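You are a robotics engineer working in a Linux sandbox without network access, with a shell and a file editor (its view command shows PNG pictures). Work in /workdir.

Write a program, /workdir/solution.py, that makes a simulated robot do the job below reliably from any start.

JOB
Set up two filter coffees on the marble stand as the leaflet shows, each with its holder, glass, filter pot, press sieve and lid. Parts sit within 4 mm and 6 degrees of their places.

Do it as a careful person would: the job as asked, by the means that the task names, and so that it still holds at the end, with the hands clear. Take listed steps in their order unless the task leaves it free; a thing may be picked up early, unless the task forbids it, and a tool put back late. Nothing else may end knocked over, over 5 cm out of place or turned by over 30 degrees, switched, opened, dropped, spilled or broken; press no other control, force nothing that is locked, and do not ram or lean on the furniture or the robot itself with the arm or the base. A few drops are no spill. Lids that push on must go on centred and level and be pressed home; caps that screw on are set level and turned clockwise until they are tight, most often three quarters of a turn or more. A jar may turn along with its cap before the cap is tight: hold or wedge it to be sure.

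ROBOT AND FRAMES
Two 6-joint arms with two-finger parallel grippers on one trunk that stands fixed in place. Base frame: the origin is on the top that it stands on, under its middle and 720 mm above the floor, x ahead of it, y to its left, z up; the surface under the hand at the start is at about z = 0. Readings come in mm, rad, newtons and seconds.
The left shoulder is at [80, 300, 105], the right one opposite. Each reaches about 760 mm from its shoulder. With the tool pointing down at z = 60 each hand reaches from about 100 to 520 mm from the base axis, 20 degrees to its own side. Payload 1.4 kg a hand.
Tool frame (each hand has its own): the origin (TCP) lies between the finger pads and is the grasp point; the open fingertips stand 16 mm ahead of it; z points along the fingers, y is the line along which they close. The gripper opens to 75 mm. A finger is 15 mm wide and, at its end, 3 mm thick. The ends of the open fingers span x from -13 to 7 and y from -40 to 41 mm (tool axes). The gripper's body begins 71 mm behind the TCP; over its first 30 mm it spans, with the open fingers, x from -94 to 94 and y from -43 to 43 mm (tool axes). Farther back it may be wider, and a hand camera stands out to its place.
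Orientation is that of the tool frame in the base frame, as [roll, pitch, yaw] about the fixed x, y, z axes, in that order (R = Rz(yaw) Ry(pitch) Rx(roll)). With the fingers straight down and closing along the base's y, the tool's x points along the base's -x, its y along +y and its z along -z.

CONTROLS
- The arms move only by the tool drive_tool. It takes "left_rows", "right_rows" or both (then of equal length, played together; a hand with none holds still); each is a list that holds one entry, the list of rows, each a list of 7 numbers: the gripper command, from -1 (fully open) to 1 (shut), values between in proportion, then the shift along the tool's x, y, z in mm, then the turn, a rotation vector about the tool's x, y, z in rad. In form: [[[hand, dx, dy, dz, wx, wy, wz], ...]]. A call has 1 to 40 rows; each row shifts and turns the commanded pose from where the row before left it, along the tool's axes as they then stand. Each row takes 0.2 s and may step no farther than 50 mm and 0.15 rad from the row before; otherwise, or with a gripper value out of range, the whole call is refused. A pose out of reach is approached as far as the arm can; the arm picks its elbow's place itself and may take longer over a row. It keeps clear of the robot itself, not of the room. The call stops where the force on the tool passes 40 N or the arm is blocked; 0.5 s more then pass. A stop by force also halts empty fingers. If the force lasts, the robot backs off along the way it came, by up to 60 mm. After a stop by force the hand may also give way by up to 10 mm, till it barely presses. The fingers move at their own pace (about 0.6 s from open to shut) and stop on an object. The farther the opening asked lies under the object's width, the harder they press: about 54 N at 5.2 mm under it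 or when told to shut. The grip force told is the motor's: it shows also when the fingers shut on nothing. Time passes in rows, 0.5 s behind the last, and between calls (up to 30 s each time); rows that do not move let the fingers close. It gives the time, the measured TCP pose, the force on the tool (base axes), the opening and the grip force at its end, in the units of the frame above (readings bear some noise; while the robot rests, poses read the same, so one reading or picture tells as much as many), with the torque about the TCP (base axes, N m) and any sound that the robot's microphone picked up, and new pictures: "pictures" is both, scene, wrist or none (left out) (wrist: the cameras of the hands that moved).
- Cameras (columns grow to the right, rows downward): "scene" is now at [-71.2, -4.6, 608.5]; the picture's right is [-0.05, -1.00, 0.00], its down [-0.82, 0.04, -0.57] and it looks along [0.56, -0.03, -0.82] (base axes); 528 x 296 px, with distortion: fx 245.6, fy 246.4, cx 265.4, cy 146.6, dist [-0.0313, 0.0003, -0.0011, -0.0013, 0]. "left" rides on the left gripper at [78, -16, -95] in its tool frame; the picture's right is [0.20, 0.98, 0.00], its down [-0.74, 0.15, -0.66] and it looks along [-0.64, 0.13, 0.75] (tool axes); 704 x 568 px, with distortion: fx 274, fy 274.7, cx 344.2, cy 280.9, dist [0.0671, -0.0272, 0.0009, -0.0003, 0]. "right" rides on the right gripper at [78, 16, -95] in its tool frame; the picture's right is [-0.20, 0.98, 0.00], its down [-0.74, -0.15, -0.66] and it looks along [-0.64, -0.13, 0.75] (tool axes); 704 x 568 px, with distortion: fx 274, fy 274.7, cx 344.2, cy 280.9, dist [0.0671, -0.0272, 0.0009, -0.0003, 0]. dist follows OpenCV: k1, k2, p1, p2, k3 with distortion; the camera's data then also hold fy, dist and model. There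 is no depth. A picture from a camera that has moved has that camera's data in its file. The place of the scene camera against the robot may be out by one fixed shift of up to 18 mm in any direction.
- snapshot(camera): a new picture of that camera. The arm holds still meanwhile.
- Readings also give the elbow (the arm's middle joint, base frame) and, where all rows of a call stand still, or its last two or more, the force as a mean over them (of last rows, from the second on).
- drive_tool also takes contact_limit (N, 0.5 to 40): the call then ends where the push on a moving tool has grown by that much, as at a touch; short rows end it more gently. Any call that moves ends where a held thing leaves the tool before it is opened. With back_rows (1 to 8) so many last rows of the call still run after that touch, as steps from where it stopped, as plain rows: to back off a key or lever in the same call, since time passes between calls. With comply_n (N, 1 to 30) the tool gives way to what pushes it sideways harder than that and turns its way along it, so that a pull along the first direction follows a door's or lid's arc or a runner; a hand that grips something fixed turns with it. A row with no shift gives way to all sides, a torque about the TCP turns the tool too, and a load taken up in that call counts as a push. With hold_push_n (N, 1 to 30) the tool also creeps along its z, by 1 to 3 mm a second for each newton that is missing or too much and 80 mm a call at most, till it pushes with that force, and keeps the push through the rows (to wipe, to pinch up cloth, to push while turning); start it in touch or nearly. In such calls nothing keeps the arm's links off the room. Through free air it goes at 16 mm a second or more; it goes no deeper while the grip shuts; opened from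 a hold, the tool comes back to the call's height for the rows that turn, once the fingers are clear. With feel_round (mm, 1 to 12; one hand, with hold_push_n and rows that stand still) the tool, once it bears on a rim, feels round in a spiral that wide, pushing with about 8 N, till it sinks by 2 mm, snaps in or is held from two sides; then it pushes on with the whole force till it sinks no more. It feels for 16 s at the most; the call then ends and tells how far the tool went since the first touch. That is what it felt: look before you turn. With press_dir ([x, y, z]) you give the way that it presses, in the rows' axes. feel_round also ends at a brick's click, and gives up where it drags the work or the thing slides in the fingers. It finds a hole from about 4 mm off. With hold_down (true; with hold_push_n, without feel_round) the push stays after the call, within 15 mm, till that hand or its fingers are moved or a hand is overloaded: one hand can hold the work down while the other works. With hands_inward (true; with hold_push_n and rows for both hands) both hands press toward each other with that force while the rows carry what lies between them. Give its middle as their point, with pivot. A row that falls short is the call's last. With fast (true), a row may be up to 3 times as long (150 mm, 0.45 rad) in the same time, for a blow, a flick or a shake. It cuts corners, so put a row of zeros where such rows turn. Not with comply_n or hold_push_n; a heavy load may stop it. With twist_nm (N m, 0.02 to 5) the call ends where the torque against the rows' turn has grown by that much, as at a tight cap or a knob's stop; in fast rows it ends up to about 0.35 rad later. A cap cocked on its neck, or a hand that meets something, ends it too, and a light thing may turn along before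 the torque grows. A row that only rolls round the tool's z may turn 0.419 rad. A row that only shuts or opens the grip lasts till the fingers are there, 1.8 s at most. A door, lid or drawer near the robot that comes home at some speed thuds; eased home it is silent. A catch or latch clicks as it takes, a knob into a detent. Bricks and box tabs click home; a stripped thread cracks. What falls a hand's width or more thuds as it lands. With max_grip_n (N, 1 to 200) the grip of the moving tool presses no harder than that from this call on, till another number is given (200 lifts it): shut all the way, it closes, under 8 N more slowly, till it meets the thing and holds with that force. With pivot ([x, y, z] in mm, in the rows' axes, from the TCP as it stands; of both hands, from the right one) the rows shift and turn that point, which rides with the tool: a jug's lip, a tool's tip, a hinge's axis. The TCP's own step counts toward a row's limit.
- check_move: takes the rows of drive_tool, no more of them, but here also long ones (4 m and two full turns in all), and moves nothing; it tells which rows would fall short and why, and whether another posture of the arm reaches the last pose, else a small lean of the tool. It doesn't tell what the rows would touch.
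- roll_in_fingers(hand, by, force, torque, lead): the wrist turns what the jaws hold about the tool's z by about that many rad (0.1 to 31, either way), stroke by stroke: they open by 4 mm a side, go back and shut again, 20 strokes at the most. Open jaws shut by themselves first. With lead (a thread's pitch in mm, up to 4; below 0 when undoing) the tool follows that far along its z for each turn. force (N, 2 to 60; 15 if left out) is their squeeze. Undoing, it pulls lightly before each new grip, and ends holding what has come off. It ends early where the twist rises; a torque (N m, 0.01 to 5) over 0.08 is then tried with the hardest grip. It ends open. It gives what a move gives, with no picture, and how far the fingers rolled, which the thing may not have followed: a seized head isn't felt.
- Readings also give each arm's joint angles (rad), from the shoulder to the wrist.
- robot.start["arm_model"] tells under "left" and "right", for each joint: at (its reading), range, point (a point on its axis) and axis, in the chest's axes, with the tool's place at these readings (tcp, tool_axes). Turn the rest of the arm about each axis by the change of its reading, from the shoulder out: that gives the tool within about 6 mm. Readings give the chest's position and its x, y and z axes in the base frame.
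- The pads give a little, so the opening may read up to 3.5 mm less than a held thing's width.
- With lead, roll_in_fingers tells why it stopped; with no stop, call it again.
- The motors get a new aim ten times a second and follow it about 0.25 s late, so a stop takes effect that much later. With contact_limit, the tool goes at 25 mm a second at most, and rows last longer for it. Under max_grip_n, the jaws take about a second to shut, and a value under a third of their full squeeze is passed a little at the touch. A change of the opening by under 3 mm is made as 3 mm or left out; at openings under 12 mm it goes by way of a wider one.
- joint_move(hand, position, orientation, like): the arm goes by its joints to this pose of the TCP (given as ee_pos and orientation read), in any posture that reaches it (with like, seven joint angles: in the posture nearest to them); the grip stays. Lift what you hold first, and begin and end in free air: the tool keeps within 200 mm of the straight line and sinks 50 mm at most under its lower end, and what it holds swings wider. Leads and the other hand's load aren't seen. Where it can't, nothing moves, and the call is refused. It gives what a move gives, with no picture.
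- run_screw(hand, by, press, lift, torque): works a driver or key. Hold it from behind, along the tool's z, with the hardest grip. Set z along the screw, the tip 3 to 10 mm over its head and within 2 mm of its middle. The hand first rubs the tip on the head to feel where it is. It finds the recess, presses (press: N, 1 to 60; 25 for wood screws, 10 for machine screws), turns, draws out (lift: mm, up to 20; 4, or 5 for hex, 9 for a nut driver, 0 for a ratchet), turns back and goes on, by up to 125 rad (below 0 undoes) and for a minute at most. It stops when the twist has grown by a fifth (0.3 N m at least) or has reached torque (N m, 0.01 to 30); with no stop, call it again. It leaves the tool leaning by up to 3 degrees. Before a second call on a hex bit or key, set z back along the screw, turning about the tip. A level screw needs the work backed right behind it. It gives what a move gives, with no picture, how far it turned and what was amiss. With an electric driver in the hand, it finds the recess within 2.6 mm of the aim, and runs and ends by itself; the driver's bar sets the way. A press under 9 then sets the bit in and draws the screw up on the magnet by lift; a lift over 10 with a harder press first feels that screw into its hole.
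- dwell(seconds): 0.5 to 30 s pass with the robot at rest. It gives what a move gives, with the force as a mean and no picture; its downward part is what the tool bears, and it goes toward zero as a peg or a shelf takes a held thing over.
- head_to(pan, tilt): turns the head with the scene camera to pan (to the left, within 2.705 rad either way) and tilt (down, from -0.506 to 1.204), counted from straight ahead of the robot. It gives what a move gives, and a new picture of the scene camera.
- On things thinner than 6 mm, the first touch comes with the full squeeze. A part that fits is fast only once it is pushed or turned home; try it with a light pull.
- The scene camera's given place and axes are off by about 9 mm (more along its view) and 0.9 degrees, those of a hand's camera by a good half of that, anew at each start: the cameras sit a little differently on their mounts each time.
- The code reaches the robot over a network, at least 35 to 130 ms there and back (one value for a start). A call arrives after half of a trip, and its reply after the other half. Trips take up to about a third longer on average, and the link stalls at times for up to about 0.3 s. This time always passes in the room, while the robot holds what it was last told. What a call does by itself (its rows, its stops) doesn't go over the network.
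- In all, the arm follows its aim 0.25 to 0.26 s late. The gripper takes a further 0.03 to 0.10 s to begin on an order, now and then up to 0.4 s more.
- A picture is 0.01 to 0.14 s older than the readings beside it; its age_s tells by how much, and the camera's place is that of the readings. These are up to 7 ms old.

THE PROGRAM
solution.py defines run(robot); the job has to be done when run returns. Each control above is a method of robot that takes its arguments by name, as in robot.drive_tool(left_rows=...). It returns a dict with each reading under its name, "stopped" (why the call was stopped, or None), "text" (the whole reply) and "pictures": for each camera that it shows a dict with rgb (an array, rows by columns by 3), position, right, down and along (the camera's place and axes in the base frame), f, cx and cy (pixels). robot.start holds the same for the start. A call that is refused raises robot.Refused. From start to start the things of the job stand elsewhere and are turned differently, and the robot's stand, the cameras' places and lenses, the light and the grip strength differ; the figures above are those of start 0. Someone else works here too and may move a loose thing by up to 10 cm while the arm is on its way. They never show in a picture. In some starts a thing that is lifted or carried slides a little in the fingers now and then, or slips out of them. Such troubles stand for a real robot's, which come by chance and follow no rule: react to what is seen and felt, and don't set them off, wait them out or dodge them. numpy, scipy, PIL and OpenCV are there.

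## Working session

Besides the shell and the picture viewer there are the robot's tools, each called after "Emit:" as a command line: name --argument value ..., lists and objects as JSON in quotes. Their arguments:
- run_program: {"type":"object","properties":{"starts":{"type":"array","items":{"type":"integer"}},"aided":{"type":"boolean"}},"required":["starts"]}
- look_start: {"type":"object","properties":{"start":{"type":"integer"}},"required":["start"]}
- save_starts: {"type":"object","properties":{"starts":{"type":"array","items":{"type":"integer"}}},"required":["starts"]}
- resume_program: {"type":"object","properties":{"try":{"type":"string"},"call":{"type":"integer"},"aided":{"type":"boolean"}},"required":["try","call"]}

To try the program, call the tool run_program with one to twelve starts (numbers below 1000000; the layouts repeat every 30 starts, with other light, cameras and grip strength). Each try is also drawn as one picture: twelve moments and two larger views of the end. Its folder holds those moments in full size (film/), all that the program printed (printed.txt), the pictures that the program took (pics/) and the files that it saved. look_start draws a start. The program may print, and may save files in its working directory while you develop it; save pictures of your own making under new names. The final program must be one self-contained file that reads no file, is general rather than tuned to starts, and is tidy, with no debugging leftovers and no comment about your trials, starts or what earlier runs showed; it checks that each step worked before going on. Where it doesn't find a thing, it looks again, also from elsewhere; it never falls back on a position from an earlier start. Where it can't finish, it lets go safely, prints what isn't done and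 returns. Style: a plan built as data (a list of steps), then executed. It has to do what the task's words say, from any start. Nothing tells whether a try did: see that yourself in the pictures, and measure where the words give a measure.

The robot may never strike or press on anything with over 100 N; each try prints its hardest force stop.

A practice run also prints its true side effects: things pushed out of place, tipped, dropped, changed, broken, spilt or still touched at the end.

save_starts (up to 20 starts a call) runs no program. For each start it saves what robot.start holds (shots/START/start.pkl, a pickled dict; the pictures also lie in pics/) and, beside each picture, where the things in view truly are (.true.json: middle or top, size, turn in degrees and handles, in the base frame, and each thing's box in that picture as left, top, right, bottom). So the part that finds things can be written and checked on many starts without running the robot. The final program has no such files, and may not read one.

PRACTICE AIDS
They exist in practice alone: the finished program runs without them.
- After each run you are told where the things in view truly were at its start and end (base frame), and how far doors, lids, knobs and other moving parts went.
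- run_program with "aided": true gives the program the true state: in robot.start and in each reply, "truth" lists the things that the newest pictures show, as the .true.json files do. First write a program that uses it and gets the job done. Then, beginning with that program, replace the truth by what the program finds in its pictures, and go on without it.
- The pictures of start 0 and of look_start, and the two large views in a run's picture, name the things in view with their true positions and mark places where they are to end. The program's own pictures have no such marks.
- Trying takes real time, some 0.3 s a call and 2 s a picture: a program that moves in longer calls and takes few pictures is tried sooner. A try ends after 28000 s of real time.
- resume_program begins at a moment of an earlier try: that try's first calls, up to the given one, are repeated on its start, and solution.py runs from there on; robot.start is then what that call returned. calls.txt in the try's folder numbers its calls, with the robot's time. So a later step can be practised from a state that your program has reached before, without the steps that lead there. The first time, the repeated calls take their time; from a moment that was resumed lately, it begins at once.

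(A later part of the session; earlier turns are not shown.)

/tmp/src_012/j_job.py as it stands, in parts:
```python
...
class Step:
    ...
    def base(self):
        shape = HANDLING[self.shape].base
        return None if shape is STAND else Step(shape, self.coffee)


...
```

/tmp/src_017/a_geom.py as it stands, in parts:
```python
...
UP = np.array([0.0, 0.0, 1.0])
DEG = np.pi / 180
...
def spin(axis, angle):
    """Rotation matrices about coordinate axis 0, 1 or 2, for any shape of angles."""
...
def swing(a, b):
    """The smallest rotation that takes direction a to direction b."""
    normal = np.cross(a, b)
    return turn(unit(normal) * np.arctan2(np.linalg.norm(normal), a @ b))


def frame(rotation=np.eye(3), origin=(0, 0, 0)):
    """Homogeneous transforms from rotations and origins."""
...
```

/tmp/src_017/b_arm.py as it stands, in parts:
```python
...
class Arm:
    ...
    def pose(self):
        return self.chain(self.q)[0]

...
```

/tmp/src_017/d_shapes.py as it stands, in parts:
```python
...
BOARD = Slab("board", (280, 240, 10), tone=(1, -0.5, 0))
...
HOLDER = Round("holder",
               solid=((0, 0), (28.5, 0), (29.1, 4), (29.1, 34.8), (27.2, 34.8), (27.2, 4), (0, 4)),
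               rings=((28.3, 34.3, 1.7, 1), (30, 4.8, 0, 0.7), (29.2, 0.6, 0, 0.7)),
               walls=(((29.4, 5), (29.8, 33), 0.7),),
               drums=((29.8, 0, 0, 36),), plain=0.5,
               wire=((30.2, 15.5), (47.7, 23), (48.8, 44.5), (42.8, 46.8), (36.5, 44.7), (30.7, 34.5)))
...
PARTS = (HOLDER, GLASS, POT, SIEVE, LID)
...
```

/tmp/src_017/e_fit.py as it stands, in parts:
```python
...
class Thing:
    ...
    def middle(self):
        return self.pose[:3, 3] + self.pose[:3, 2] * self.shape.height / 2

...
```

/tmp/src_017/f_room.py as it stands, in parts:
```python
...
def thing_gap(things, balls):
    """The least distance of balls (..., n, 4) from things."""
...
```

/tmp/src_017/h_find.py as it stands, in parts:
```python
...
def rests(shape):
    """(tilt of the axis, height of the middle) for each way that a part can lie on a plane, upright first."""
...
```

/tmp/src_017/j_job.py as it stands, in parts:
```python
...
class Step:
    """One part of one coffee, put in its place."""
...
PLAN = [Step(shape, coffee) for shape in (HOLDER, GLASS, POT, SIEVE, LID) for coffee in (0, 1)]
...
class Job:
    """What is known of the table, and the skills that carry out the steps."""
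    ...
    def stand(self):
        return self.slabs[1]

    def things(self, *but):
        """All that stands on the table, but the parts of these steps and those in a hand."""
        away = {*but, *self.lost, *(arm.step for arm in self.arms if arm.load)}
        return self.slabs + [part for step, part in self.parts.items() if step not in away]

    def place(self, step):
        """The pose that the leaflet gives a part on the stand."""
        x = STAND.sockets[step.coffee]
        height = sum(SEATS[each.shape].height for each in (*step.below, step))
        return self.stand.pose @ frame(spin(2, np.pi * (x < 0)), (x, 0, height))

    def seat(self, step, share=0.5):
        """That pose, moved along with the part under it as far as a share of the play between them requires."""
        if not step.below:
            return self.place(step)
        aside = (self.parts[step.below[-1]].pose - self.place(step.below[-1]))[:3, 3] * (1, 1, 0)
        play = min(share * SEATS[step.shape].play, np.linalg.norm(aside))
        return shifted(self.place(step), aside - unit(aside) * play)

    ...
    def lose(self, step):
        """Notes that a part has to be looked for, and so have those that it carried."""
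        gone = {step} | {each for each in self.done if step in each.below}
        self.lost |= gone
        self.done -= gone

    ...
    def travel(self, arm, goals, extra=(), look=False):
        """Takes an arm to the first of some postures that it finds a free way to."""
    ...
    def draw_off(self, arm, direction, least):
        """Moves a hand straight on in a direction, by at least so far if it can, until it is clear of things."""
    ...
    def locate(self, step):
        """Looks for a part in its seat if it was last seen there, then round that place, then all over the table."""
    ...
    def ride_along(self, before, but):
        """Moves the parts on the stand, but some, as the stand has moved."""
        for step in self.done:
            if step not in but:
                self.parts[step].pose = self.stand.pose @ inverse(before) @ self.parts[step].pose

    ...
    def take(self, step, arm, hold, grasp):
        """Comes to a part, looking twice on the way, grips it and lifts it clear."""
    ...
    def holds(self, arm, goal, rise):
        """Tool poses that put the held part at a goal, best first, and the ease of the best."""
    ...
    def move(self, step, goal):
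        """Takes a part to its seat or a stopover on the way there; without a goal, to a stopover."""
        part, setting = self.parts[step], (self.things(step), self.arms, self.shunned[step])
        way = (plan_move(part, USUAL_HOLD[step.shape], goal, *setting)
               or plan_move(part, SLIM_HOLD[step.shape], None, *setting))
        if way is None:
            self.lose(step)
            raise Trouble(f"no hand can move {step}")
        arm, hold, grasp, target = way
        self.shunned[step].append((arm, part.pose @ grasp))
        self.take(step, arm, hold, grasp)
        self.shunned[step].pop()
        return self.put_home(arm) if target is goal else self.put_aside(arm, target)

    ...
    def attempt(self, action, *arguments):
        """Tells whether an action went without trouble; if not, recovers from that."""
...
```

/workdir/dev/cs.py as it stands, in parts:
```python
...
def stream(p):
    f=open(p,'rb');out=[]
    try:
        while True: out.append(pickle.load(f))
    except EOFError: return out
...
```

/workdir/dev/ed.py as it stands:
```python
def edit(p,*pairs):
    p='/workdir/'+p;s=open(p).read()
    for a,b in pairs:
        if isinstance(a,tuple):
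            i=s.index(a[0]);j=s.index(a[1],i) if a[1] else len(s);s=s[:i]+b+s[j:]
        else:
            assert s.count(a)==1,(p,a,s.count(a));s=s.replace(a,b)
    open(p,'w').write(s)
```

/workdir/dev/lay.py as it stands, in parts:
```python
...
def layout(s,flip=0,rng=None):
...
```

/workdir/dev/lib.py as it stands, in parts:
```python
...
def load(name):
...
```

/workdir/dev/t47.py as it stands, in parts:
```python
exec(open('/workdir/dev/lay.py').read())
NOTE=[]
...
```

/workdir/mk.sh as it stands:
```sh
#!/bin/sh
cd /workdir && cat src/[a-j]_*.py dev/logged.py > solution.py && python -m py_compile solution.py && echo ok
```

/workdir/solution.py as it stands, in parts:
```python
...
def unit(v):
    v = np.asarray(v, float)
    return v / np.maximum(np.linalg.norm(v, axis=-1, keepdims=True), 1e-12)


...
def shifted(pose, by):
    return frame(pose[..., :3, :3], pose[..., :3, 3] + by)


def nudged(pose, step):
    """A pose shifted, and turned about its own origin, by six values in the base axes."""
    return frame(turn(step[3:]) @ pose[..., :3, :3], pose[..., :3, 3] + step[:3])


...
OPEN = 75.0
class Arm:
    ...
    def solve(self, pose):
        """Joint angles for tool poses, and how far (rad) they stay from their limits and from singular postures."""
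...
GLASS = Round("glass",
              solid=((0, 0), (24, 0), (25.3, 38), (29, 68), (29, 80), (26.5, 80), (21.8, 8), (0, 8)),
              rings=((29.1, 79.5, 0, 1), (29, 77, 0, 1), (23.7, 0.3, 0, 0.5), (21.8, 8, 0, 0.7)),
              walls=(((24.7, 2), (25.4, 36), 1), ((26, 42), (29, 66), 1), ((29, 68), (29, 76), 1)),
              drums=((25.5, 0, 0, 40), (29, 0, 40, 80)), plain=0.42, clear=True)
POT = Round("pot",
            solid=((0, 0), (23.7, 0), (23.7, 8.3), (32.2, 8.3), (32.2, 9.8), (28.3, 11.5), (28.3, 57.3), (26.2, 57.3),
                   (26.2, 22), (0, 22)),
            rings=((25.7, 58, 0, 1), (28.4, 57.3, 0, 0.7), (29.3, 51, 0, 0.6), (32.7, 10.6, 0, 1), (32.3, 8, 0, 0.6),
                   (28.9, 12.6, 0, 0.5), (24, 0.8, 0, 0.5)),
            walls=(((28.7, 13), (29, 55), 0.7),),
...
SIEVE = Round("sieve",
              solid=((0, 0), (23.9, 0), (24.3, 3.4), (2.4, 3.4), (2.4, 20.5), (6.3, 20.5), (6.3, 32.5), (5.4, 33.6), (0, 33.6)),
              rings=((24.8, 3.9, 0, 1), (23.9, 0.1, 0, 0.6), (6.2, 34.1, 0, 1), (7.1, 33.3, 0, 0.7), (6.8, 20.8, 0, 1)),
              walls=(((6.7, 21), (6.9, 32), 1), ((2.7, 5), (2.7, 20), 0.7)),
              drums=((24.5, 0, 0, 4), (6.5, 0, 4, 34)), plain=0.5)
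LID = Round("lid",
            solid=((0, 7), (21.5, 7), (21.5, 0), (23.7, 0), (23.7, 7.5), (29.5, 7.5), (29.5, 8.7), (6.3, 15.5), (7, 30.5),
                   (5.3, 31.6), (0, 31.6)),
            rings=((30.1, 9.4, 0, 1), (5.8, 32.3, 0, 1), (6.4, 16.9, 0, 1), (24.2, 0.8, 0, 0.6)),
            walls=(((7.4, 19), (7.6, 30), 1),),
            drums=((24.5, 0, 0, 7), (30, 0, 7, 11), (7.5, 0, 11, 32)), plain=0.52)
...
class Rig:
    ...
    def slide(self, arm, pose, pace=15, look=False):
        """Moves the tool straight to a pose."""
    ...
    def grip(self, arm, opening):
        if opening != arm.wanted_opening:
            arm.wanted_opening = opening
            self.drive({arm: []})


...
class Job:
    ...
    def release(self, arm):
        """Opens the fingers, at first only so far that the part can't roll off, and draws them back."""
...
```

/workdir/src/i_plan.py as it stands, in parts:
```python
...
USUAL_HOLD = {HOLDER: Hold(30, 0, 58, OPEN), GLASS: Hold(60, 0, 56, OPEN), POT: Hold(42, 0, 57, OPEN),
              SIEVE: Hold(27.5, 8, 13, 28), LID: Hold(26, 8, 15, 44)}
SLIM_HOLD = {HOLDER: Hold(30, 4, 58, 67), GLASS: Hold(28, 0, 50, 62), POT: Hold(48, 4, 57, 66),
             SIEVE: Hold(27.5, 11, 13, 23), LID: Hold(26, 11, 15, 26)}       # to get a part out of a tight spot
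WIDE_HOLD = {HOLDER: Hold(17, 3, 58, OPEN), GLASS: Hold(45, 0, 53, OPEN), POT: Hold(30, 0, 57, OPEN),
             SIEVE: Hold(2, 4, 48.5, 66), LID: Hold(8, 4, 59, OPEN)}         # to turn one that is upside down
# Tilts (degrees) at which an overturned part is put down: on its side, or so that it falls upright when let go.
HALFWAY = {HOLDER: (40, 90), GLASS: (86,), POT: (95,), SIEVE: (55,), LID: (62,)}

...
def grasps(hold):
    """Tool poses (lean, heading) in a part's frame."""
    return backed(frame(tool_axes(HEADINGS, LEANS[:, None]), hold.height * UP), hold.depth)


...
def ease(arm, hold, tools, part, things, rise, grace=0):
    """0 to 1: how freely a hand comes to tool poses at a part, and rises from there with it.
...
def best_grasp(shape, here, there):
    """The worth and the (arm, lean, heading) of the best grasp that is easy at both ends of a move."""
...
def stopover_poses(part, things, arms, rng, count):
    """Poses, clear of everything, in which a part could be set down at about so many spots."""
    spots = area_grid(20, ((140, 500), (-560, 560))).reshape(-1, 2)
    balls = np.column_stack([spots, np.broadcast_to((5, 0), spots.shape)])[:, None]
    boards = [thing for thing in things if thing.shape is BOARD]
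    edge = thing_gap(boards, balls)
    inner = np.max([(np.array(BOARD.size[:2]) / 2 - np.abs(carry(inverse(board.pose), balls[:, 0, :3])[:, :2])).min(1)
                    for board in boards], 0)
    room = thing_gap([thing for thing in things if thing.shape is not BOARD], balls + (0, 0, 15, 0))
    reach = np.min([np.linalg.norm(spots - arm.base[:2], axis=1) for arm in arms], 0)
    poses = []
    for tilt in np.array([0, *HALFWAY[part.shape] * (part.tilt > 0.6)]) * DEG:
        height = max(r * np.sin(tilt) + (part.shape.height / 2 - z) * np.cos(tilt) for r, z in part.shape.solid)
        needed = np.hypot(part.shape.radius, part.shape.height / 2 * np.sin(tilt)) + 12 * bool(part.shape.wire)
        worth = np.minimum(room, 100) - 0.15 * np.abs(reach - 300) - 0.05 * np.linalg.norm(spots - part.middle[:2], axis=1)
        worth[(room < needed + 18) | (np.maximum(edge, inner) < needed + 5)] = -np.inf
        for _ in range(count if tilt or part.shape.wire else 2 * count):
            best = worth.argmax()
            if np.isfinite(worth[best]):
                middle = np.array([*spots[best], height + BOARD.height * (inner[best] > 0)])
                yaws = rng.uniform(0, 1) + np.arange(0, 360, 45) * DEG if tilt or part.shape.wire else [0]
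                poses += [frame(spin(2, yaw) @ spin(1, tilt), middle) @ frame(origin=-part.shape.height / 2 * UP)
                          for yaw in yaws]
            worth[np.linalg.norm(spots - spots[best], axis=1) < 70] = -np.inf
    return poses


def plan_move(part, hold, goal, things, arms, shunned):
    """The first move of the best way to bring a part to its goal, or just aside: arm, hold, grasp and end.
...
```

```bash
cd /workdir && cat > /tmp/e.py <<'E'
exec(open('/workdir/dev/ed.py').read())
edit('src/i_plan.py',
("""    poses = []
    for tilt in np.array([0, *HALFWAY[part.shape] * (part.tilt > 0.6)]) * DEG:
""","""    poses = []
    centred = frame(spin(2, np.arctan2(part.pose[2, 1], -part.pose[2, 0])), -part.shape.height / 2 * UP)
    for tilt in np.array([0, *(HALFWAY[part.shape] if part.tilt > 0.6 else ())]) * DEG:
"""),
("""                poses += [frame(spin(2, yaw) @ spin(1, tilt), middle) @ frame(origin=-part.shape.height / 2 * UP)
                          for yaw in yaws]
""","""                poses += [frame(spin(2, yaw) @ spin(1, tilt), middle) @ centred for yaw in yaws]
"""))
edit('src/j_job.py',
("""               or plan_move(part, SLIM_HOLD[step.shape], None, *setting))
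""","""               or plan_move(part, SLIM_HOLD[step.shape], None, *setting)
               or plan_move(part, WIDE_HOLD[step.shape], None, *setting))
"""))
E
python /tmp/e.py; cat > dev/t51.py <<'E'
# planner on fallen parts
exec(open('/workdir/dev/lay.py').read())
NOTE=[]
def say(*a): NOTE.append(' '.join(map(str,a)))
rng=np.random.default_rng(int(sys.argv[1]))
for sh in [s for s in PARTS if s.name in sys.argv[2:]]:
  for tilt,h in rests(sh)[1:]:
    if tilt<1: continue
    out=[]
    for k in range(4):
        J=layout(int(rng.choice([2,4,6,8,10,12])));st=Step(sh,0)
        for s in PLAN[:PLAN.index(st)]: J.parts[s]=Thing(s.shape,J.place(s))
        while True:
            p=np.array([rng.uniform(150,480),rng.uniform(-400,400),5,0])
            if thing_gap([t for t in J.things(st) if t.shape is not BOARD],(p+(0,0,12,0))[None])>55 and min(np.linalg.norm(p[:2]-a.base[:2]) for a in J.arms)>160: break
        g=10*(thing_gap(J.slabs[2:],p[None])<0);t,roll=tilt,rng.choice([.97,-.97])
        if sh is HOLDER and tilt>3: t,roll,g=170.5*DEG,np.pi,g+4.6
        J.parts[st]=Thing(sh,frame(spin(2,rng.uniform(0,7))@spin(1,t)@spin(2,roll),[*p[:2],g+h])@frame(origin=-sh.height/2*UP));w=[]
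        for n in range(5):
            a=(J.things(st),J.arms,[]);P=J.parts[st]
            way=plan_move(P,USUAL_HOLD[sh],g:=J.seat(st),*a) or plan_move(P,SLIM_HOLD[sh],None,*a) or plan_move(P,WIDE_HOLD[sh],None,*a)
            x=NOTE[-1].split();w.append(x[1][1:]+x[2][0]+x[4]+'s'*bool(way and way[1] is SLIM_HOLD[sh])+'w'*bool(way and way[1] is WIDE_HOLD[sh]))
            if not way: w.append('FAIL');break
            if way[-1] is g: break
            P=Thing(sh,way[-1]);w[-1]+=f'({P.tilt/DEG:.0f})'
            if .1<P.tilt<1.2: P=Thing(sh,frame(swing(P.pose[:3,2],UP)@P.pose[:3,:3],[*P.middle[:2],10*(thing_gap(J.slabs[2:],np.array([[*P.middle[:2],5,0]]))<0)]))
            J.parts[st]=P
        out.append('>'.join(w))
    print(sh.name,f'{tilt/DEG:.0f} {h:.0f}:',' | '.join(out),flush=True)
E
export OMP_NUM_THREADS=1; (timeout 560 python dev/t51.py 1 holder glass > /tmp/a.txt 2>&1 &  timeout 560 python dev/t51.py 2 lid sieve pot > /tmp/b.txt 2>&1; wait); cat /tmp/a.txt /tmp/b.txt
```

```text
holder 90 29: .24l-80(40)>.43l10(0)>.71l50 | .28r-50(40)>.62r0 | .17l-40s(0)>.63l10 | .22l-80(40)>.36l10
pot 95 31: .71r-50 | .73l60 | .48l90 | .35r-80(95)>.73r70
pot 180 29: .30l140w(95)>.51l80 | .31l140w(95)>.51l80 | .31l140w(95)>.62r-50 | .27r140w(95)>.62r80
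sieve 122 14: .04l110s(55)>.46l20 | .30r-80w(55)>.47r20 | .04l110s(55)>.46l20 | .04l110s(55)>.46l20
sieve 180 17: .00l-180>FAIL | .00l-180>FAIL | .00l-180>FAIL | .00l-180>FAIL
lid 136 15: .00l-180>FAIL | .05l-90w(62)>.82l40 | .31l-90w(62)>.83l30 | .28l-100w(62)>.83l30
```

```bash
cd /workdir && cat > /tmp/e.py <<'E'
exec(open('/workdir/dev/ed.py').read())
edit('src/i_plan.py',("SIEVE: (55,), LID: (62,)}","SIEVE: (58,), LID: (68,)}"))
edit('src/j_job.py',
(("        way = (plan_move(part, USUAL_HOLD","        if way is None"),
"""        hold, end = (WIDE_HOLD, None) if part.tilt > 105 * DEG else (USUAL_HOLD, goal)
        way = plan_move(part, hold[step.shape], end, *setting) or plan_move(part, SLIM_HOLD[step.shape], None, *setting)
"""))
E
python /tmp/e.py; cat > dev/sabotage.py <<'E'


import os
def topple(job,step,tilt):
    part=job.parts[step];sh=step.shape;hold=WIDE_HOLD[sh] if sh in (HOLDER,POT) else USUAL_HOLD[sh];things=job.things(step)
    def eases(pose,rise): return np.array([ease(a,hold,pose@grasps(hold),Thing(sh,pose),things,rise) for a in job.arms])
    here=eases(part.pose,25);spots=[p[:3,3] for p in stopover_poses(Thing(GLASS,part.pose),things,job.arms,np.random.default_rng(0),2)][:3]
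    for h in (42,60,85,115):
        W=[]
        for s in spots:
            for yaw in np.arange(0,360,90)*DEG:
                pose=frame(spin(2,yaw)@spin(1,tilt*DEG),s+h*UP)@frame(spin(2,np.pi),-sh.height/2*UP)
                W.append((*best_grasp(sh,here,eases(pose,25)),pose))
        w,(k,l,hd),pose=max(W,key=lambda x:x[0])
        if w>0.2: break
    say('SAB',step,tilt,h,w)
    arm=job.arms[k];job.take(step,arm,hold,grasps(hold)[l,hd])
    tools,_=job.holds(arm,pose,20);job.travel(arm,arm.solve(shifted(tools[:6],20*UP))[0]);job.rig.slide(arm,shifted(arm.pose,-20*UP))
    job.parts[step],arm.load=Thing(sh,arm.pose@arm.load.pose),None
    job.rig.grip(arm,OPEN);job.draw_off(arm,unit(UP-arm.pose[:3,2]),60);job.lose(step);job.locate(step)
    say('SAB landed',job.parts[step].tilt/DEG)
def move_stand(job):
    before=job.stand.pose;job.stand.pose=nudged(before,np.array([35,-45,0,0,0,0.25]));job.ride_along(before,());say('SAB stand')
_carry=Job.carry_out
SAB={(231,-44):[(LID,0,125),(SIEVE,1,115)],(314,38):[(LID,1,130),(SIEVE,0,120),0],(277,-20):[(HOLDER,0,90),(POT,1,165)],(251,112):[(HOLDER,1,165),(POT,0,160),3],
     (375,5):[(HOLDER,0,160),(LID,1,140)],(324,91):[(HOLDER,1,95),(SIEVE,0,130),(GLASS,0,170)]}
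def carry_out(job,plan):
    todo=SAB[min(SAB,key=lambda k:np.linalg.norm(job.stand.middle[:2]-k))]
    for x in todo:
        if isinstance(x,int):
            rv=job.review;job.review=lambda:None;_carry(job,plan[:x]);job.review=rv;move_stand(job)
        else:
            job.attempt(topple,job,Step(*x[:2]),x[2])
            for a in job.arms:
                if a.load: job.attempt(job.set_down,a)
    _carry(job,plan)
Job.carry_out=carry_out
E
./mk.sh; cat dev/sabotage.py >> solution.py; python -m py_compile solution.py; grep -n "def move" -A16 src/j_job.py | head -20
```

```text
ok
439:    def move(self, step, goal):
440-        """Takes a part to its seat or a stopover on the way there; without a goal, to a stopover."""
441-        part, setting = self.parts[step], (self.things(step), self.arms, self.shunned[step])
442-        hold, end = (WIDE_HOLD, None) if part.tilt > 105 * DEG else (USUAL_HOLD, goal)
443-        way = plan_move(part, hold[step.shape], end, *setting) or plan_move(part, SLIM_HOLD[step.shape], None, *setting)
444-        if way is None:
445-            self.lose(step)
446-            raise Trouble(f"no hand can move {step}")
447-        arm, hold, grasp, target = way
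448-        self.shunned[step].append((arm, part.pose @ grasp))
449-        self.take(step, arm, hold, grasp)
450-        self.shunned[step].pop()
451-        return self.put_home(arm) if target is goal else self.put_aside(arm, target)
452-
453-    def review(self):
454-        """A last look at both coffees; what has been disturbed since it was placed is no longer done."""
455-        views = self.look_around(self.stand.middle + 100 * UP, count=4)
```

Emit:
run_program --starts '[10,13,14,15,16,20]' --aided true

```text
start 10: the program ran to its end; ended at 1120 s after 445 calls; force stops 0; side effects: none; picture: runs/018_start10/film.png
truly, at the start (base frame, mm): marble stand middle [231.0, -44.0, 9.0], turned 27.0 degrees; glass holder middle [203.0, 255.0, 32.0], turned 70.0 degrees; coffee glass middle [475.0, 274.0, 50.0], turned -61.0 degrees; filter pot middle [407.0, 126.0, 39.0], turned 168.0 degrees; press sieve middle [354.0, 208.0, 27.0], turned -94.0 degrees; filter lid middle [171.0, 153.0, 16.0], turned 60.0 degrees; glass holder middle [282.0, -355.0, 34.0], turned -90.0 degrees; coffee glass middle [480.0, -412.0, 50.0], turned -55.0 degrees; filter pot middle [460.0, -190.0, 39.0], turned 79.0 degrees; press sieve middle [353.0, -184.0, 27.0], turned 89.0 degrees; filter lid middle [228.0, -228.0, 26.0], turned -28.0 degrees; right filter coffee parts board middle [357.0, -295.0, 5.0], turned -90.0 degrees; left filter coffee parts board middle [349.0, 209.0, 5.0], turned -94.0 degrees; filter coffee leaflet middle [611.0, -56.0, 133.0], turned -90.0 degrees
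truly, at the end (base frame, mm): marble stand middle [231.0, -44.0, 9.0], turned 27.0 degrees; glass holder middle [290.0, -13.0, 32.0], turned 27.0 degrees; coffee glass middle [281.0, -19.0, 52.0], turned -77.0 degrees; filter pot middle [281.0, -18.0, 113.0], turned 144.0 degrees; filter lid middle [281.0, -18.0, 151.0], turned -83.0 degrees; glass holder middle [173.0, -73.0, 32.0], turned -153.0 degrees; coffee glass middle [181.0, -69.0, 52.0], turned -5.0 degrees; filter pot middle [182.0, -70.0, 113.0], turned 155.0 degrees; filter lid middle [181.0, -69.0, 151.0], turned -52.0 degrees; right filter coffee parts board middle [357.0, -295.0, 5.0], turned -90.0 degrees; left filter coffee parts board middle [349.0, 209.0, 5.0], turned -94.0 degrees
A move was cut short: stopped in row 9 (right hand): the held thing left the tool; the commanded pose is now the measured one.
The right coffee's sieve is not where it was.
Both filter coffees are set up.
calls 445 pics 159 wall 2036 robot 1800 cpu 133 mem 293

start 13: the program ran to its end; ended at 935 s after 392 calls; force stops 0; side effects: none; picture: runs/018_start13/film.png
truly, at the start (base frame, mm): marble stand middle [314.0, 38.0, 9.0], turned 14.0 degrees; coffee glass middle [392.0, 205.0, 50.0], turned -176.0 degrees; filter pot middle [280.0, 350.0, 39.0], turned 140.0 degrees; press sieve middle [301.0, 195.0, 27.0], turned -98.0 degrees; filter lid middle [201.0, 221.0, 26.0], turned 122.0 degrees; glass holder middle [238.0, -335.0, 34.0], turned -86.0 degrees; coffee glass middle [447.0, -321.0, 50.0], turned -166.0 degrees; filter pot middle [410.0, -167.0, 39.0], turned -86.0 degrees; press sieve middle [348.0, -258.0, 27.0], turned -89.0 degrees; filter lid middle [139.0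, -222.0, 17.0], turned 166.0 degrees; left filter coffee parts board middle [304.0, 300.0, 5.0], turned -93.0 degrees; right filter coffee parts board middle [308.0, -270.0, 5.0], turned -86.0 degrees; filter coffee leaflet middle [573.0, 30.0, 133.0], turned -91.0 degrees
truly, at the end (base frame, mm): marble stand middle [311.0, 37.0, 9.0], turned 13.0 degrees; glass holder middle [375.0, 52.0, 32.0], turned 14.0 degrees; coffee glass middle [365.0, 50.0, 52.0], turned 146.0 degrees; filter pot middle [366.0, 49.0, 113.0], turned 91.0 degrees; filter lid middle [366.0, 49.0, 151.0], turned 130.0 degrees; glass holder middle [248.0, 22.0, 32.0], turned -167.0 degrees; coffee glass middle [258.0, 25.0, 52.0], turned -150.0 degrees; filter pot middle [257.0, 24.0, 113.0], turned -55.0 degrees; filter lid middle [256.0, 23.0, 151.0], turned -151.0 degrees; left filter coffee parts board middle [304.0, 300.0, 5.0], turned -93.0 degrees; right filter coffee parts board middle [299.0, -274.0, 5.0], turned -88.0 degrees
A move was cut short: stopped in row 9 (left hand): the arm was blocked (hand on something outside); the commanded pose is now the measured one.
The stand is not where it was.
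Both filter coffees are set up.
calls 392 pics 134 wall 1842 robot 1614 cpu 116 mem 296

start 14: the program ran to its end; ended at 791 s after 336 calls; force stops 1, the hardest at 40 N; side effects: none; picture: runs/018_start14/film.png
truly, at the start (base frame, mm): marble stand middle [277.0, -20.0, 9.0], turned -3.0 degrees; glass holder middle [213.0, 369.0, 34.0], turned 150.0 degrees; coffee glass middle [398.0, 380.0, 50.0], turned -34.0 degrees; filter pot middle [405.0, 199.0, 39.0], turned 80.0 degrees; press sieve middle [511.0, 384.0, 23.0], turned -136.0 degrees; filter lid middle [272.0, 187.0, 26.0], turned -134.0 degrees; glass holder middle [298.0, -279.0, 34.0], turned -11.0 degrees; coffee glass middle [494.0, -331.0, 50.0], turned -136.0 degrees; filter pot middle [438.0, -189.0, 39.0], turned 20.0 degrees; press sieve middle [336.0, -140.0, 27.0], turned -173.0 degrees; filter lid middle [243.0, -184.0, 26.0], turned -41.0 degrees; left filter coffee parts board middle [357.0, 285.0, 5.0], turned -90.0 degrees; right filter coffee parts board middle [353.0, -247.0, 5.0], turned -82.0 degrees; filter coffee leaflet middle [626.0, 37.0, 133.0], turned -91.0 degrees
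truly, at the end (base frame, mm): marble stand middle [277.0, -20.0, 9.0], turned -3.0 degrees; glass holder middle [211.0, -17.0, 32.0], turned 177.0 degrees; coffee glass middle [221.0, -18.0, 52.0], turned -97.0 degrees; filter pot middle [221.0, -17.0, 113.0], turned 17.0 degrees; filter lid middle [221.0, -16.0, 151.0], turned -115.0 degrees; glass holder middle [342.0, -23.0, 32.0], turned -3.0 degrees; coffee glass middle [333.0, -22.0, 52.0], turned -117.0 degrees; filter pot middle [333.0, -22.0, 113.0], turned 52.0 degrees; filter lid middle [332.0, -22.0, 151.0], turned 11.0 degrees; left filter coffee parts board middle [357.0, 285.0, 5.0], turned -90.0 degrees; right filter coffee parts board middle [353.0, -247.0, 5.0], turned -82.0 degrees
A move was cut short: out of reach.
A move was cut short: stopped in row 27 (left hand): the force on the tool passed its limit at 40 n (the readings are from after the stop); the commanded pose is now the measured one.
Both filter coffees are set up.
calls 336 pics 123 wall 1548 robot 1332 cpu 112 mem 296

start 15: the program ran to its end; ended at 1551 s after 471 calls; force stops 0; side effects: none; picture: runs/018_start15/film.png
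truly, at the start (base frame, mm): marble stand middle [251.0, 112.0, 9.0], turned -176.0 degrees; glass holder middle [227.0, 389.0, 34.0], turned 63.0 degrees; coffee glass middle [482.0, 360.0, 50.0], turned 117.0 degrees; filter pot middle [394.0, 325.0, 39.0], turned 1.0 degrees; press sieve middle [501.0, 443.0, 24.0], turned 3.0 degrees; filter lid middle [281.0, 281.0, 26.0], turned -135.0 degrees; glass holder middle [290.0, -331.0, 34.0], turned -20.0 degrees; coffee glass middle [479.0, -308.0, 50.0], turned -105.0 degrees; filter pot middle [429.0, -116.0, 39.0], turned 32.0 degrees; press sieve middle [390.0, -225.0, 27.0], turned -108.0 degrees; filter lid middle [213.0, -119.0, 26.0], turned -144.0 degrees; right filter coffee parts board middle [342.0, -207.0, 5.0], turned -84.0 degrees; left filter coffee parts board middle [355.0, 314.0, 5.0], turned -91.0 degrees; filter coffee leaflet middle [622.0, 88.0, 133.0], turned -88.0 degrees
truly, at the end (base frame, mm): marble stand middle [251.0, 112.0, 9.0], turned -176.0 degrees; glass holder middle [317.0, 118.0, 32.0], turned 4.0 degrees; coffee glass middle [306.0, 117.0, 52.0], turned 111.0 degrees; filter pot middle [307.0, 117.0, 113.0], turned -66.0 degrees; filter lid middle [307.0, 117.0, 151.0], turned -93.0 degrees; glass holder middle [186.0, 107.0, 32.0], turned -176.0 degrees; coffee glass middle [196.0, 109.0, 52.0], turned -174.0 degrees; filter pot middle [196.0, 110.0, 113.0], turned 66.0 degrees; filter lid middle [196.0, 109.0, 151.0], turned -94.0 degrees; left filter coffee parts board middle [355.0, 314.0, 5.0], turned -91.0 degrees; filter coffee leaflet middle [549.0, -470.0, 138.0], turned -79.0 degrees; right filter coffee parts board middle [340.0, -210.0, 5.0], turned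 -86.0 degrees
A move was cut short: out of reach.
A move was cut short: out of reach.
A move was cut short: stopped in row 10 (left hand): the held thing left the tool; the commanded pose is now the measured one.
The right coffee's glass is not where it was.
The right coffee's glass is not where it was.
The stand is not where it was.
The right coffee's pot is not where it was.
The right coffee's sieve is not where it was.
Both filter coffees are set up.
calls 471 pics 215 wall 2413 robot 2118 cpu 187 mem 316

start 16: the program ran to its end; ended at 1103 s after 432 calls; force stops 0; side effects: none; picture: runs/018_start16/film.png
truly, at the start (base frame, mm): marble stand middle [324.0, 91.0, 9.0], turned 12.0 degrees; glass holder middle [218.0, 348.0, 34.0], turned 105.0 degrees; coffee glass middle [468.0, 397.0, 50.0], turned 56.0 degrees; filter pot middle [382.0, 265.0, 39.0], turned -33.0 degrees; press sieve middle [307.0, 418.0, 27.0], turned -38.0 degrees; filter lid middle [230.0, 237.0, 26.0], turned -87.0 degrees; glass holder middle [281.0, -247.0, 34.0], turned -91.0 degrees; coffee glass middle [450.0, -388.0, 27.0], turned 155.0 degrees; filter pot middle [413.0, -84.0, 39.0], turned -73.0 degrees; press sieve middle [488.0, -193.0, 27.0], turned 72.0 degrees; filter lid middle [183.0, -143.0, 16.0], turned -137.0 degrees; left filter coffee parts board middle [345.0, 331.0, 5.0], turned -81.0 degrees; right filter coffee parts board middle [357.0, -187.0, 5.0], turned -91.0 degrees; filter coffee leaflet middle [622.0, 70.0, 133.0], turned -90.0 degrees
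truly, at the end (base frame, mm): marble stand middle [324.0, 91.0, 9.0], turned 12.0 degrees; glass holder middle [388.0, 105.0, 32.0], turned 12.0 degrees; coffee glass middle [378.0, 102.0, 52.0], turned 19.0 degrees; filter pot middle [379.0, 102.0, 113.0], turned -67.0 degrees; filter lid middle [378.0, 102.0, 151.0], turned -131.0 degrees; glass holder middle [259.0, 78.0, 32.0], turned -168.0 degrees; coffee glass middle [269.0, 80.0, 52.0], turned -137.0 degrees; filter pot middle [269.0, 80.0, 113.0], turned -86.0 degrees; filter lid middle [269.0, 80.0, 151.0], turned -87.0 degrees; left filter coffee parts board middle [345.0, 331.0, 5.0], turned -81.0 degrees; right filter coffee parts board middle [357.0, -187.0, 5.0], turned -91.0 degrees
A move was cut short: out of reach.
The right coffee's glass is not exactly in its place.
The left coffee's pot did not go down into its seat.
Both filter coffees are set up.
calls 432 pics 158 wall 2058 robot 1817 cpu 137 mem 294

start 20: the program ran to its end; ended at 797 s after 367 calls; force stops 0; side effects: none; picture: runs/018_start20/film.png
truly, at the start (base frame, mm): marble stand middle [375.0, 5.0, 9.0], turned -4.0 degrees; glass holder middle [212.0, 267.0, 34.0], turned -128.0 degrees; coffee glass middle [494.0, 359.0, 45.0], turned 111.0 degrees; filter pot middle [416.0, 137.0, 39.0], turned 93.0 degrees; press sieve middle [342.0, 328.0, 27.0], turned 29.0 degrees; filter lid middle [197.0, 132.0, 24.0], turned -25.0 degrees; glass holder middle [281.0, -351.0, 34.0], turned -92.0 degrees; coffee glass middle [368.0, -362.0, 50.0], turned 53.0 degrees; filter pot middle [491.0, -301.0, 39.0], turned 166.0 degrees; press sieve middle [374.0, -209.0, 27.0], turned 87.0 degrees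; filter lid middle [279.0, -192.0, 26.0], turned -80.0 degrees; right filter coffee parts board middle [357.0, -294.0, 5.0], turned -92.0 degrees; left filter coffee parts board middle [342.0, 215.0, 5.0], turned -88.0 degrees; filter coffee leaflet middle [619.0, -1.0, 133.0], turned -89.0 degrees
truly, at the end (base frame, mm): marble stand middle [375.0, 5.0, 9.0], turned -4.0 degrees; glass holder middle [310.0, 9.0, 32.0], turned 176.0 degrees; coffee glass middle [321.0, 8.0, 52.0], turned 40.0 degrees; filter pot middle [321.0, 7.0, 113.0], turned 34.0 degrees; filter lid middle [321.0, 7.0, 151.0], turned -104.0 degrees; glass holder middle [441.0, 2.0, 32.0], turned -3.0 degrees; coffee glass middle [430.0, 3.0, 52.0], turned 89.0 degrees; filter pot middle [432.0, 2.0, 113.0], turned -164.0 degrees; filter lid middle [431.0, 2.0, 151.0], turned -6.0 degrees; right filter coffee parts board middle [357.0, -294.0, 5.0], turned -92.0 degrees; left filter coffee parts board middle [342.0, 215.0, 5.0], turned -88.0 degrees
A move was cut short: out of reach.
A move was cut short: out of reach.
Both filter coffees are set up.
calls 367 pics 122 wall 1552 robot 1326 cpu 118 mem 293
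```

```bash
cd /workdir && for s in 10 13 14 15 16 20; do echo "== $s"; grep -h "SAB\|!!\|plan .*stopover\|found.*tilt [0-9][0-9]\| stand [0-9.]* \[.*\]$" runs/018_start$s/notes.txt | grep -v " fit " | sed 's/  */ /g' | cut -c1-150; done
```

```text
== 10
[25] found the left coffee's holder 0.73 [188.76 242.79 26.5 ] tilt 18
[25] SAB the left coffee's lid 125 115 0.6150846624518732
[49] SAB landed 0.46309481350430987
[49] SAB the right coffee's sieve 115 60 0.25240338717464617
[72] found the right coffee's sieve 0.70 [ 382.08 -309.94 25.23] tilt 122
[72] SAB landed 122.12181747980054
[112] !! a move was cut short: stopped in row 9 (right hand): the held thing left the tool; the commanded pose is now the measured one
[313] plan 0.38 right lean 90 tilt 122 stopover [ 350.35 -230.48 30.27] [0.57 0.62 0.53]
[337] !! the right coffee's sieve is not where it was
== 13
[25] SAB the right coffee's lid 130 115 0.0
[28] !! a move was cut short: stopped in row 9 (left hand): the arm was blocked (hand on something outside); the commanded pose is now the measured on
[29] SAB the left coffee's sieve 120 85 0.7541050820930184
[50] SAB landed 0.33339101615850336
[50] SAB stand
[67] stand 0.87 [-34.93 45.03 -0.13 -0.02 -0.1 -14.93]
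[67] !! the stand is not where it was
== 14
[25] found the left coffee's sieve 0.68 [511.19 392.58 24.13] tilt 17
[25] SAB the left coffee's holder 90 42 0.5397980547840888
[27] !! a move was cut short: out of reach
[28] SAB the right coffee's pot 165 115 0.0
[29] !! a move was cut short: stopped in row 27 (left hand): the force on the tool passed its limit at 40 N (the readings are from after the stop); th
== 15
[25] found the left coffee's sieve 0.54 [504.32 436.31 25.43] tilt 19
[25] SAB the right coffee's holder 165 115 0.0
[27] !! a move was cut short: out of reach
[27] SAB the left coffee's pot 160 115 0.0
[28] !! a move was cut short: out of reach
[39] !! a move was cut short: stopped in row 10 (left hand): the held thing left the tool; the commanded pose is now the measured one
[139] SAB stand
[141] !! the right coffee's glass is not where it was
[157] found the right coffee's glass 0.56 [314.99 -95.17 45.58] tilt 27
[158] !! the right coffee's glass is not where it was
[226] found the right coffee's glass 0.55 [ 350.35 -401.71 28.01] tilt 86
[243] stand 0.60 [-35.11 42.02 -0.14 -0.2 0.03 -14.53]
[243] !! the stand is not where it was
[302] !! the right coffee's pot is not where it was
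[372] !! the right coffee's sieve is not where it was
== 16
[25] found the right coffee's glass 0.63 [ 440.96 -390.03 27.66] tilt 86
[25] SAB the right coffee's holder 95 42 0.5801297296132483
[44] SAB landed 0.15238497513809066
[44] SAB the left coffee's sieve 130 115 0.5783214062344811
[81] SAB landed 1.4262379021745162
[81] SAB the left coffee's glass 170 115 0.0
[82] !! a move was cut short: out of reach
[203] !! the right coffee's glass is not exactly in its place
[259] !! the left coffee's pot did not go down into its seat
== 20
[25] found the left coffee's glass 0.65 [503.6 347.87 45.64] tilt 15
[25] found the left coffee's lid 0.81 [201.15 129.1 24.26] tilt 23
[25] SAB the left coffee's holder 160 115 0.0
[26] !! a move was cut short: out of reach
[26] SAB the right coffee's lid 140 115 0.0
[28] !! a move was cut short: out of reach
```

View /workdir/runs/018_start15/film.png

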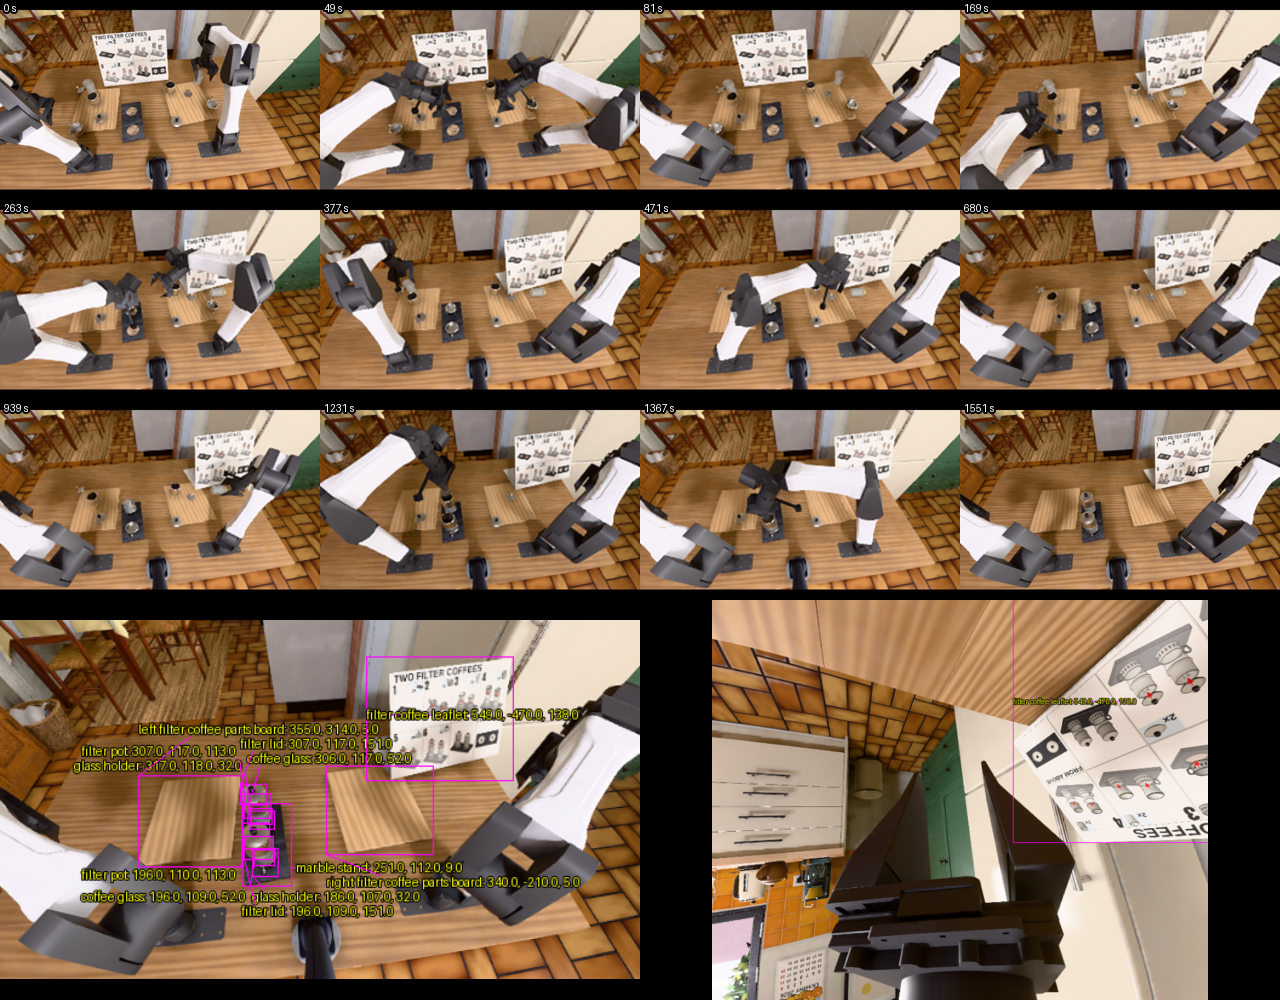

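```bash
cd /workdir && sed -n 24,32p runs/018_start15/calls.txt | cut -c1-200; cat > dev/t53.py <<'E'
# movement of leaflet, boards and stand in aided runs
exec(open('/workdir/dev/cs.py').read())
for n in sys.argv[1:]:
    L=stream(f'{n}/log.pkl');last={};out=[]
    for i,d in enumerate(L):
        for o in d.get('truth') or []:
            if any(w in o['name'] for w in ('leaf','board','stand')):
                c=np.array(o['centre'])
                if o['name'] in last and np.linalg.norm(c-last[o['name']][1])>1.5: out.append(f"{o['name'][:18]} calls {last[o['name']][0]}-{i} by {np.linalg.norm(c-last[o['name']][1]):.0f}")
                last[o['name']]=(i,c)
    print(n,'leaflet last seen at call',last.get('filter coffee leaflet',[None])[0],'of',len(L),out)
E
OMP_NUM_THREADS=1 python dev/t53.py runs/018* runs/017* runs/016* runs/015* runs/014*
```

```text
24 95.4 s drive_tool
25 103.8 s drive_tool
26 142.5 s drive_tool
27 144.5 s drive_tool
28 149.6 s drive_tool
29 159.1 s drive_tool
30 162.3 s drive_tool
31 165.3 s drive_tool
32 166.7 s drive_tool
runs/018_start10 leaflet last seen at call 444 of 446 []
runs/018_start13 leaflet last seen at call 391 of 393 ['filter coffee leaf calls 24-27 by 73', 'marble stand calls 27-28 by 3', 'filter coffee leaf calls 27-28 by 66', 'right filter coffe calls 27-28 by 10']
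runs/018_start14 leaflet last seen at call 335 of 337 []
runs/018_start15 leaflet last seen at call 471 of 472 ['filter coffee leaf calls 24-26 by 253', 'filter coffee leaf calls 26-27 by 159', 'filter coffee leaf calls 27-28 by 3', 'filter coffee leaf calls 28-29 by 110', 'right filter coffe calls 28-29 by 4', 'filter coffee leaf calls 140-141 by 66']
runs/018_start16 leaflet last seen at call 431 of 433 []
runs/018_start20 leaflet last seen at call 366 of 368 []
runs/017_start10 leaflet last seen at call 416 of 419 []
runs/017_start13 leaflet last seen at call 325 of 327 []
runs/017_start14 leaflet last seen at call 350 of 352 []
runs/017_start15 leaflet last seen at call 333 of 335 []
runs/017_start16 leaflet last seen at call 332 of 334 []
runs/017_start17 leaflet last seen at call 374 of 376 []
runs/017_start20 leaflet last seen at call 335 of 337 []
runs/017_start21 leaflet last seen at call 356 of 359 []
runs/016_start0 leaflet last seen at call 385 of 387 []
runs/016_start1 leaflet last seen at call 343 of 345 []
runs/016_start11 leaflet last seen at call 333 of 335 []
runs/016_start18 leaflet last seen at call 564 of 566 []
runs/016_start19 leaflet last seen at call 343 of 345 []
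runs/016_start23 leaflet last seen at call 342 of 344 []
runs/016_start4 leaflet last seen at call 335 of 337 []
runs/016_start8 leaflet last seen at call 334 of 336 []
runs/015_start12 leaflet last seen at call 345 of 347 []
runs/015_start6 leaflet last seen at call 320 of 322 []
runs/014_start0 leaflet last seen at call 107 of 121 []
runs/014_start19 leaflet last seen at call 24 of 26 []
runs/014_start2 leaflet last seen at call 403 of 405 []
runs/014_start29 leaflet last seen at call 427 of 430 []
runs/014_start5 leaflet last seen at call 708 of 710 []
runs/014_start6 leaflet last seen at call 36 of 37 []
runs/014_start7 leaflet last seen at call 436 of 438 []
runs/014_start9 leaflet last seen at call 313 of 315 []
```

View /workdir/runs/017_start15/film.png

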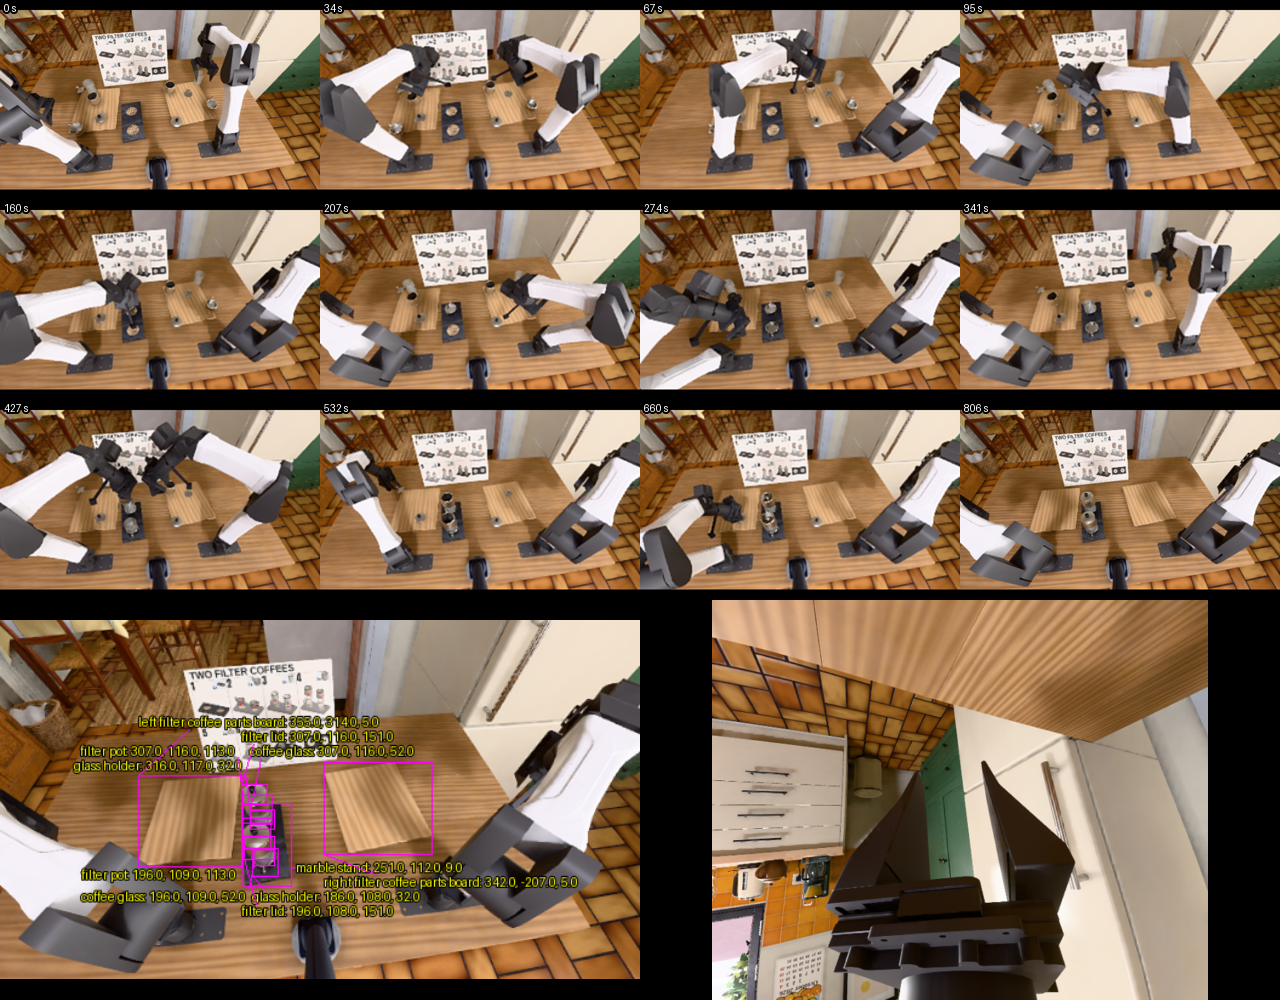

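```bash
cd /workdir && cat > dev/sabotage.py <<'E'


def topple(job,step,tilt):
    part=job.parts[step];sh=step.shape;hold=WIDE_HOLD[sh];things=job.things(step)
    def eases(pose,rise): return np.array([ease(a,hold,pose@grasps(hold),Thing(sh,pose),things,rise) for a in job.arms])
    here=eases(part.pose,25);spots=[p[:3,3] for p in stopover_poses(Thing(POT,np.eye(4)),things,job.arms,np.random.default_rng(0),2)][:4]
    t=tilt*DEG;h0=max(r*np.sin(t)+(sh.height/2-z)*np.cos(t) for r,z in sh.solid)+7*(sh is HOLDER and tilt>120)
    for h in (h0+2,h0+10,h0+20):
        W=[]
        for s in spots:
            for yaw in np.arange(0,360,60)*DEG:
                roll=np.pi if part.tilt<0.5 else np.arctan2(part.pose[2,1],-part.pose[2,0])
                pose=frame(spin(2,yaw)@spin(1,t),s+h*UP)@frame(spin(2,roll),-sh.height/2*UP)
                W.append((*best_grasp(sh,here,eases(pose,25)),pose))
        w,(k,l,hd),pose=max(W,key=lambda x:x[0])
        if w>0.12: break
    say('SAB',step,tilt,h,w)
    if w<=0: return
    arm=job.arms[k];job.take(step,arm,hold,grasps(hold)[l,hd])
    tools,_=job.holds(arm,pose,20);job.travel(arm,arm.solve(shifted(tools[:6],20*UP))[0]);job.rig.slide(arm,shifted(arm.pose,-16*UP))
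    job.release(arm);job.lose(step);job.locate(step)
    say('SAB landed',job.parts[step].tilt/DEG)
_carry=Job.carry_out
SAB={(375,5):[(LID,1,100),(LID,0,98),(SIEVE,0,95)],(277,-20):[(HOLDER,1,85),(POT,0,95),(POT,0,172)],(324,91):[(HOLDER,0,85),(HOLDER,0,160),(LID,1,100)]}
def carry_out(job,plan):
    c=[o['centre'] for o in ROBOT.start['truth'] if 'stand' in o['name']]
    for k,todo in SAB.items():
        if c and np.linalg.norm(np.subtract(c[0][:2],k))<1.5:
            for x in todo:
                job.attempt(topple,job,Step(*x[:2]),x[2])
                for a in job.arms:
                    if a.load: job.attempt(job.set_down,a)
    _carry(job,plan)
Job.carry_out=carry_out
E
./mk.sh; cat dev/sabotage.py >> solution.py; python -m py_compile solution.py
```

```text
ok
```

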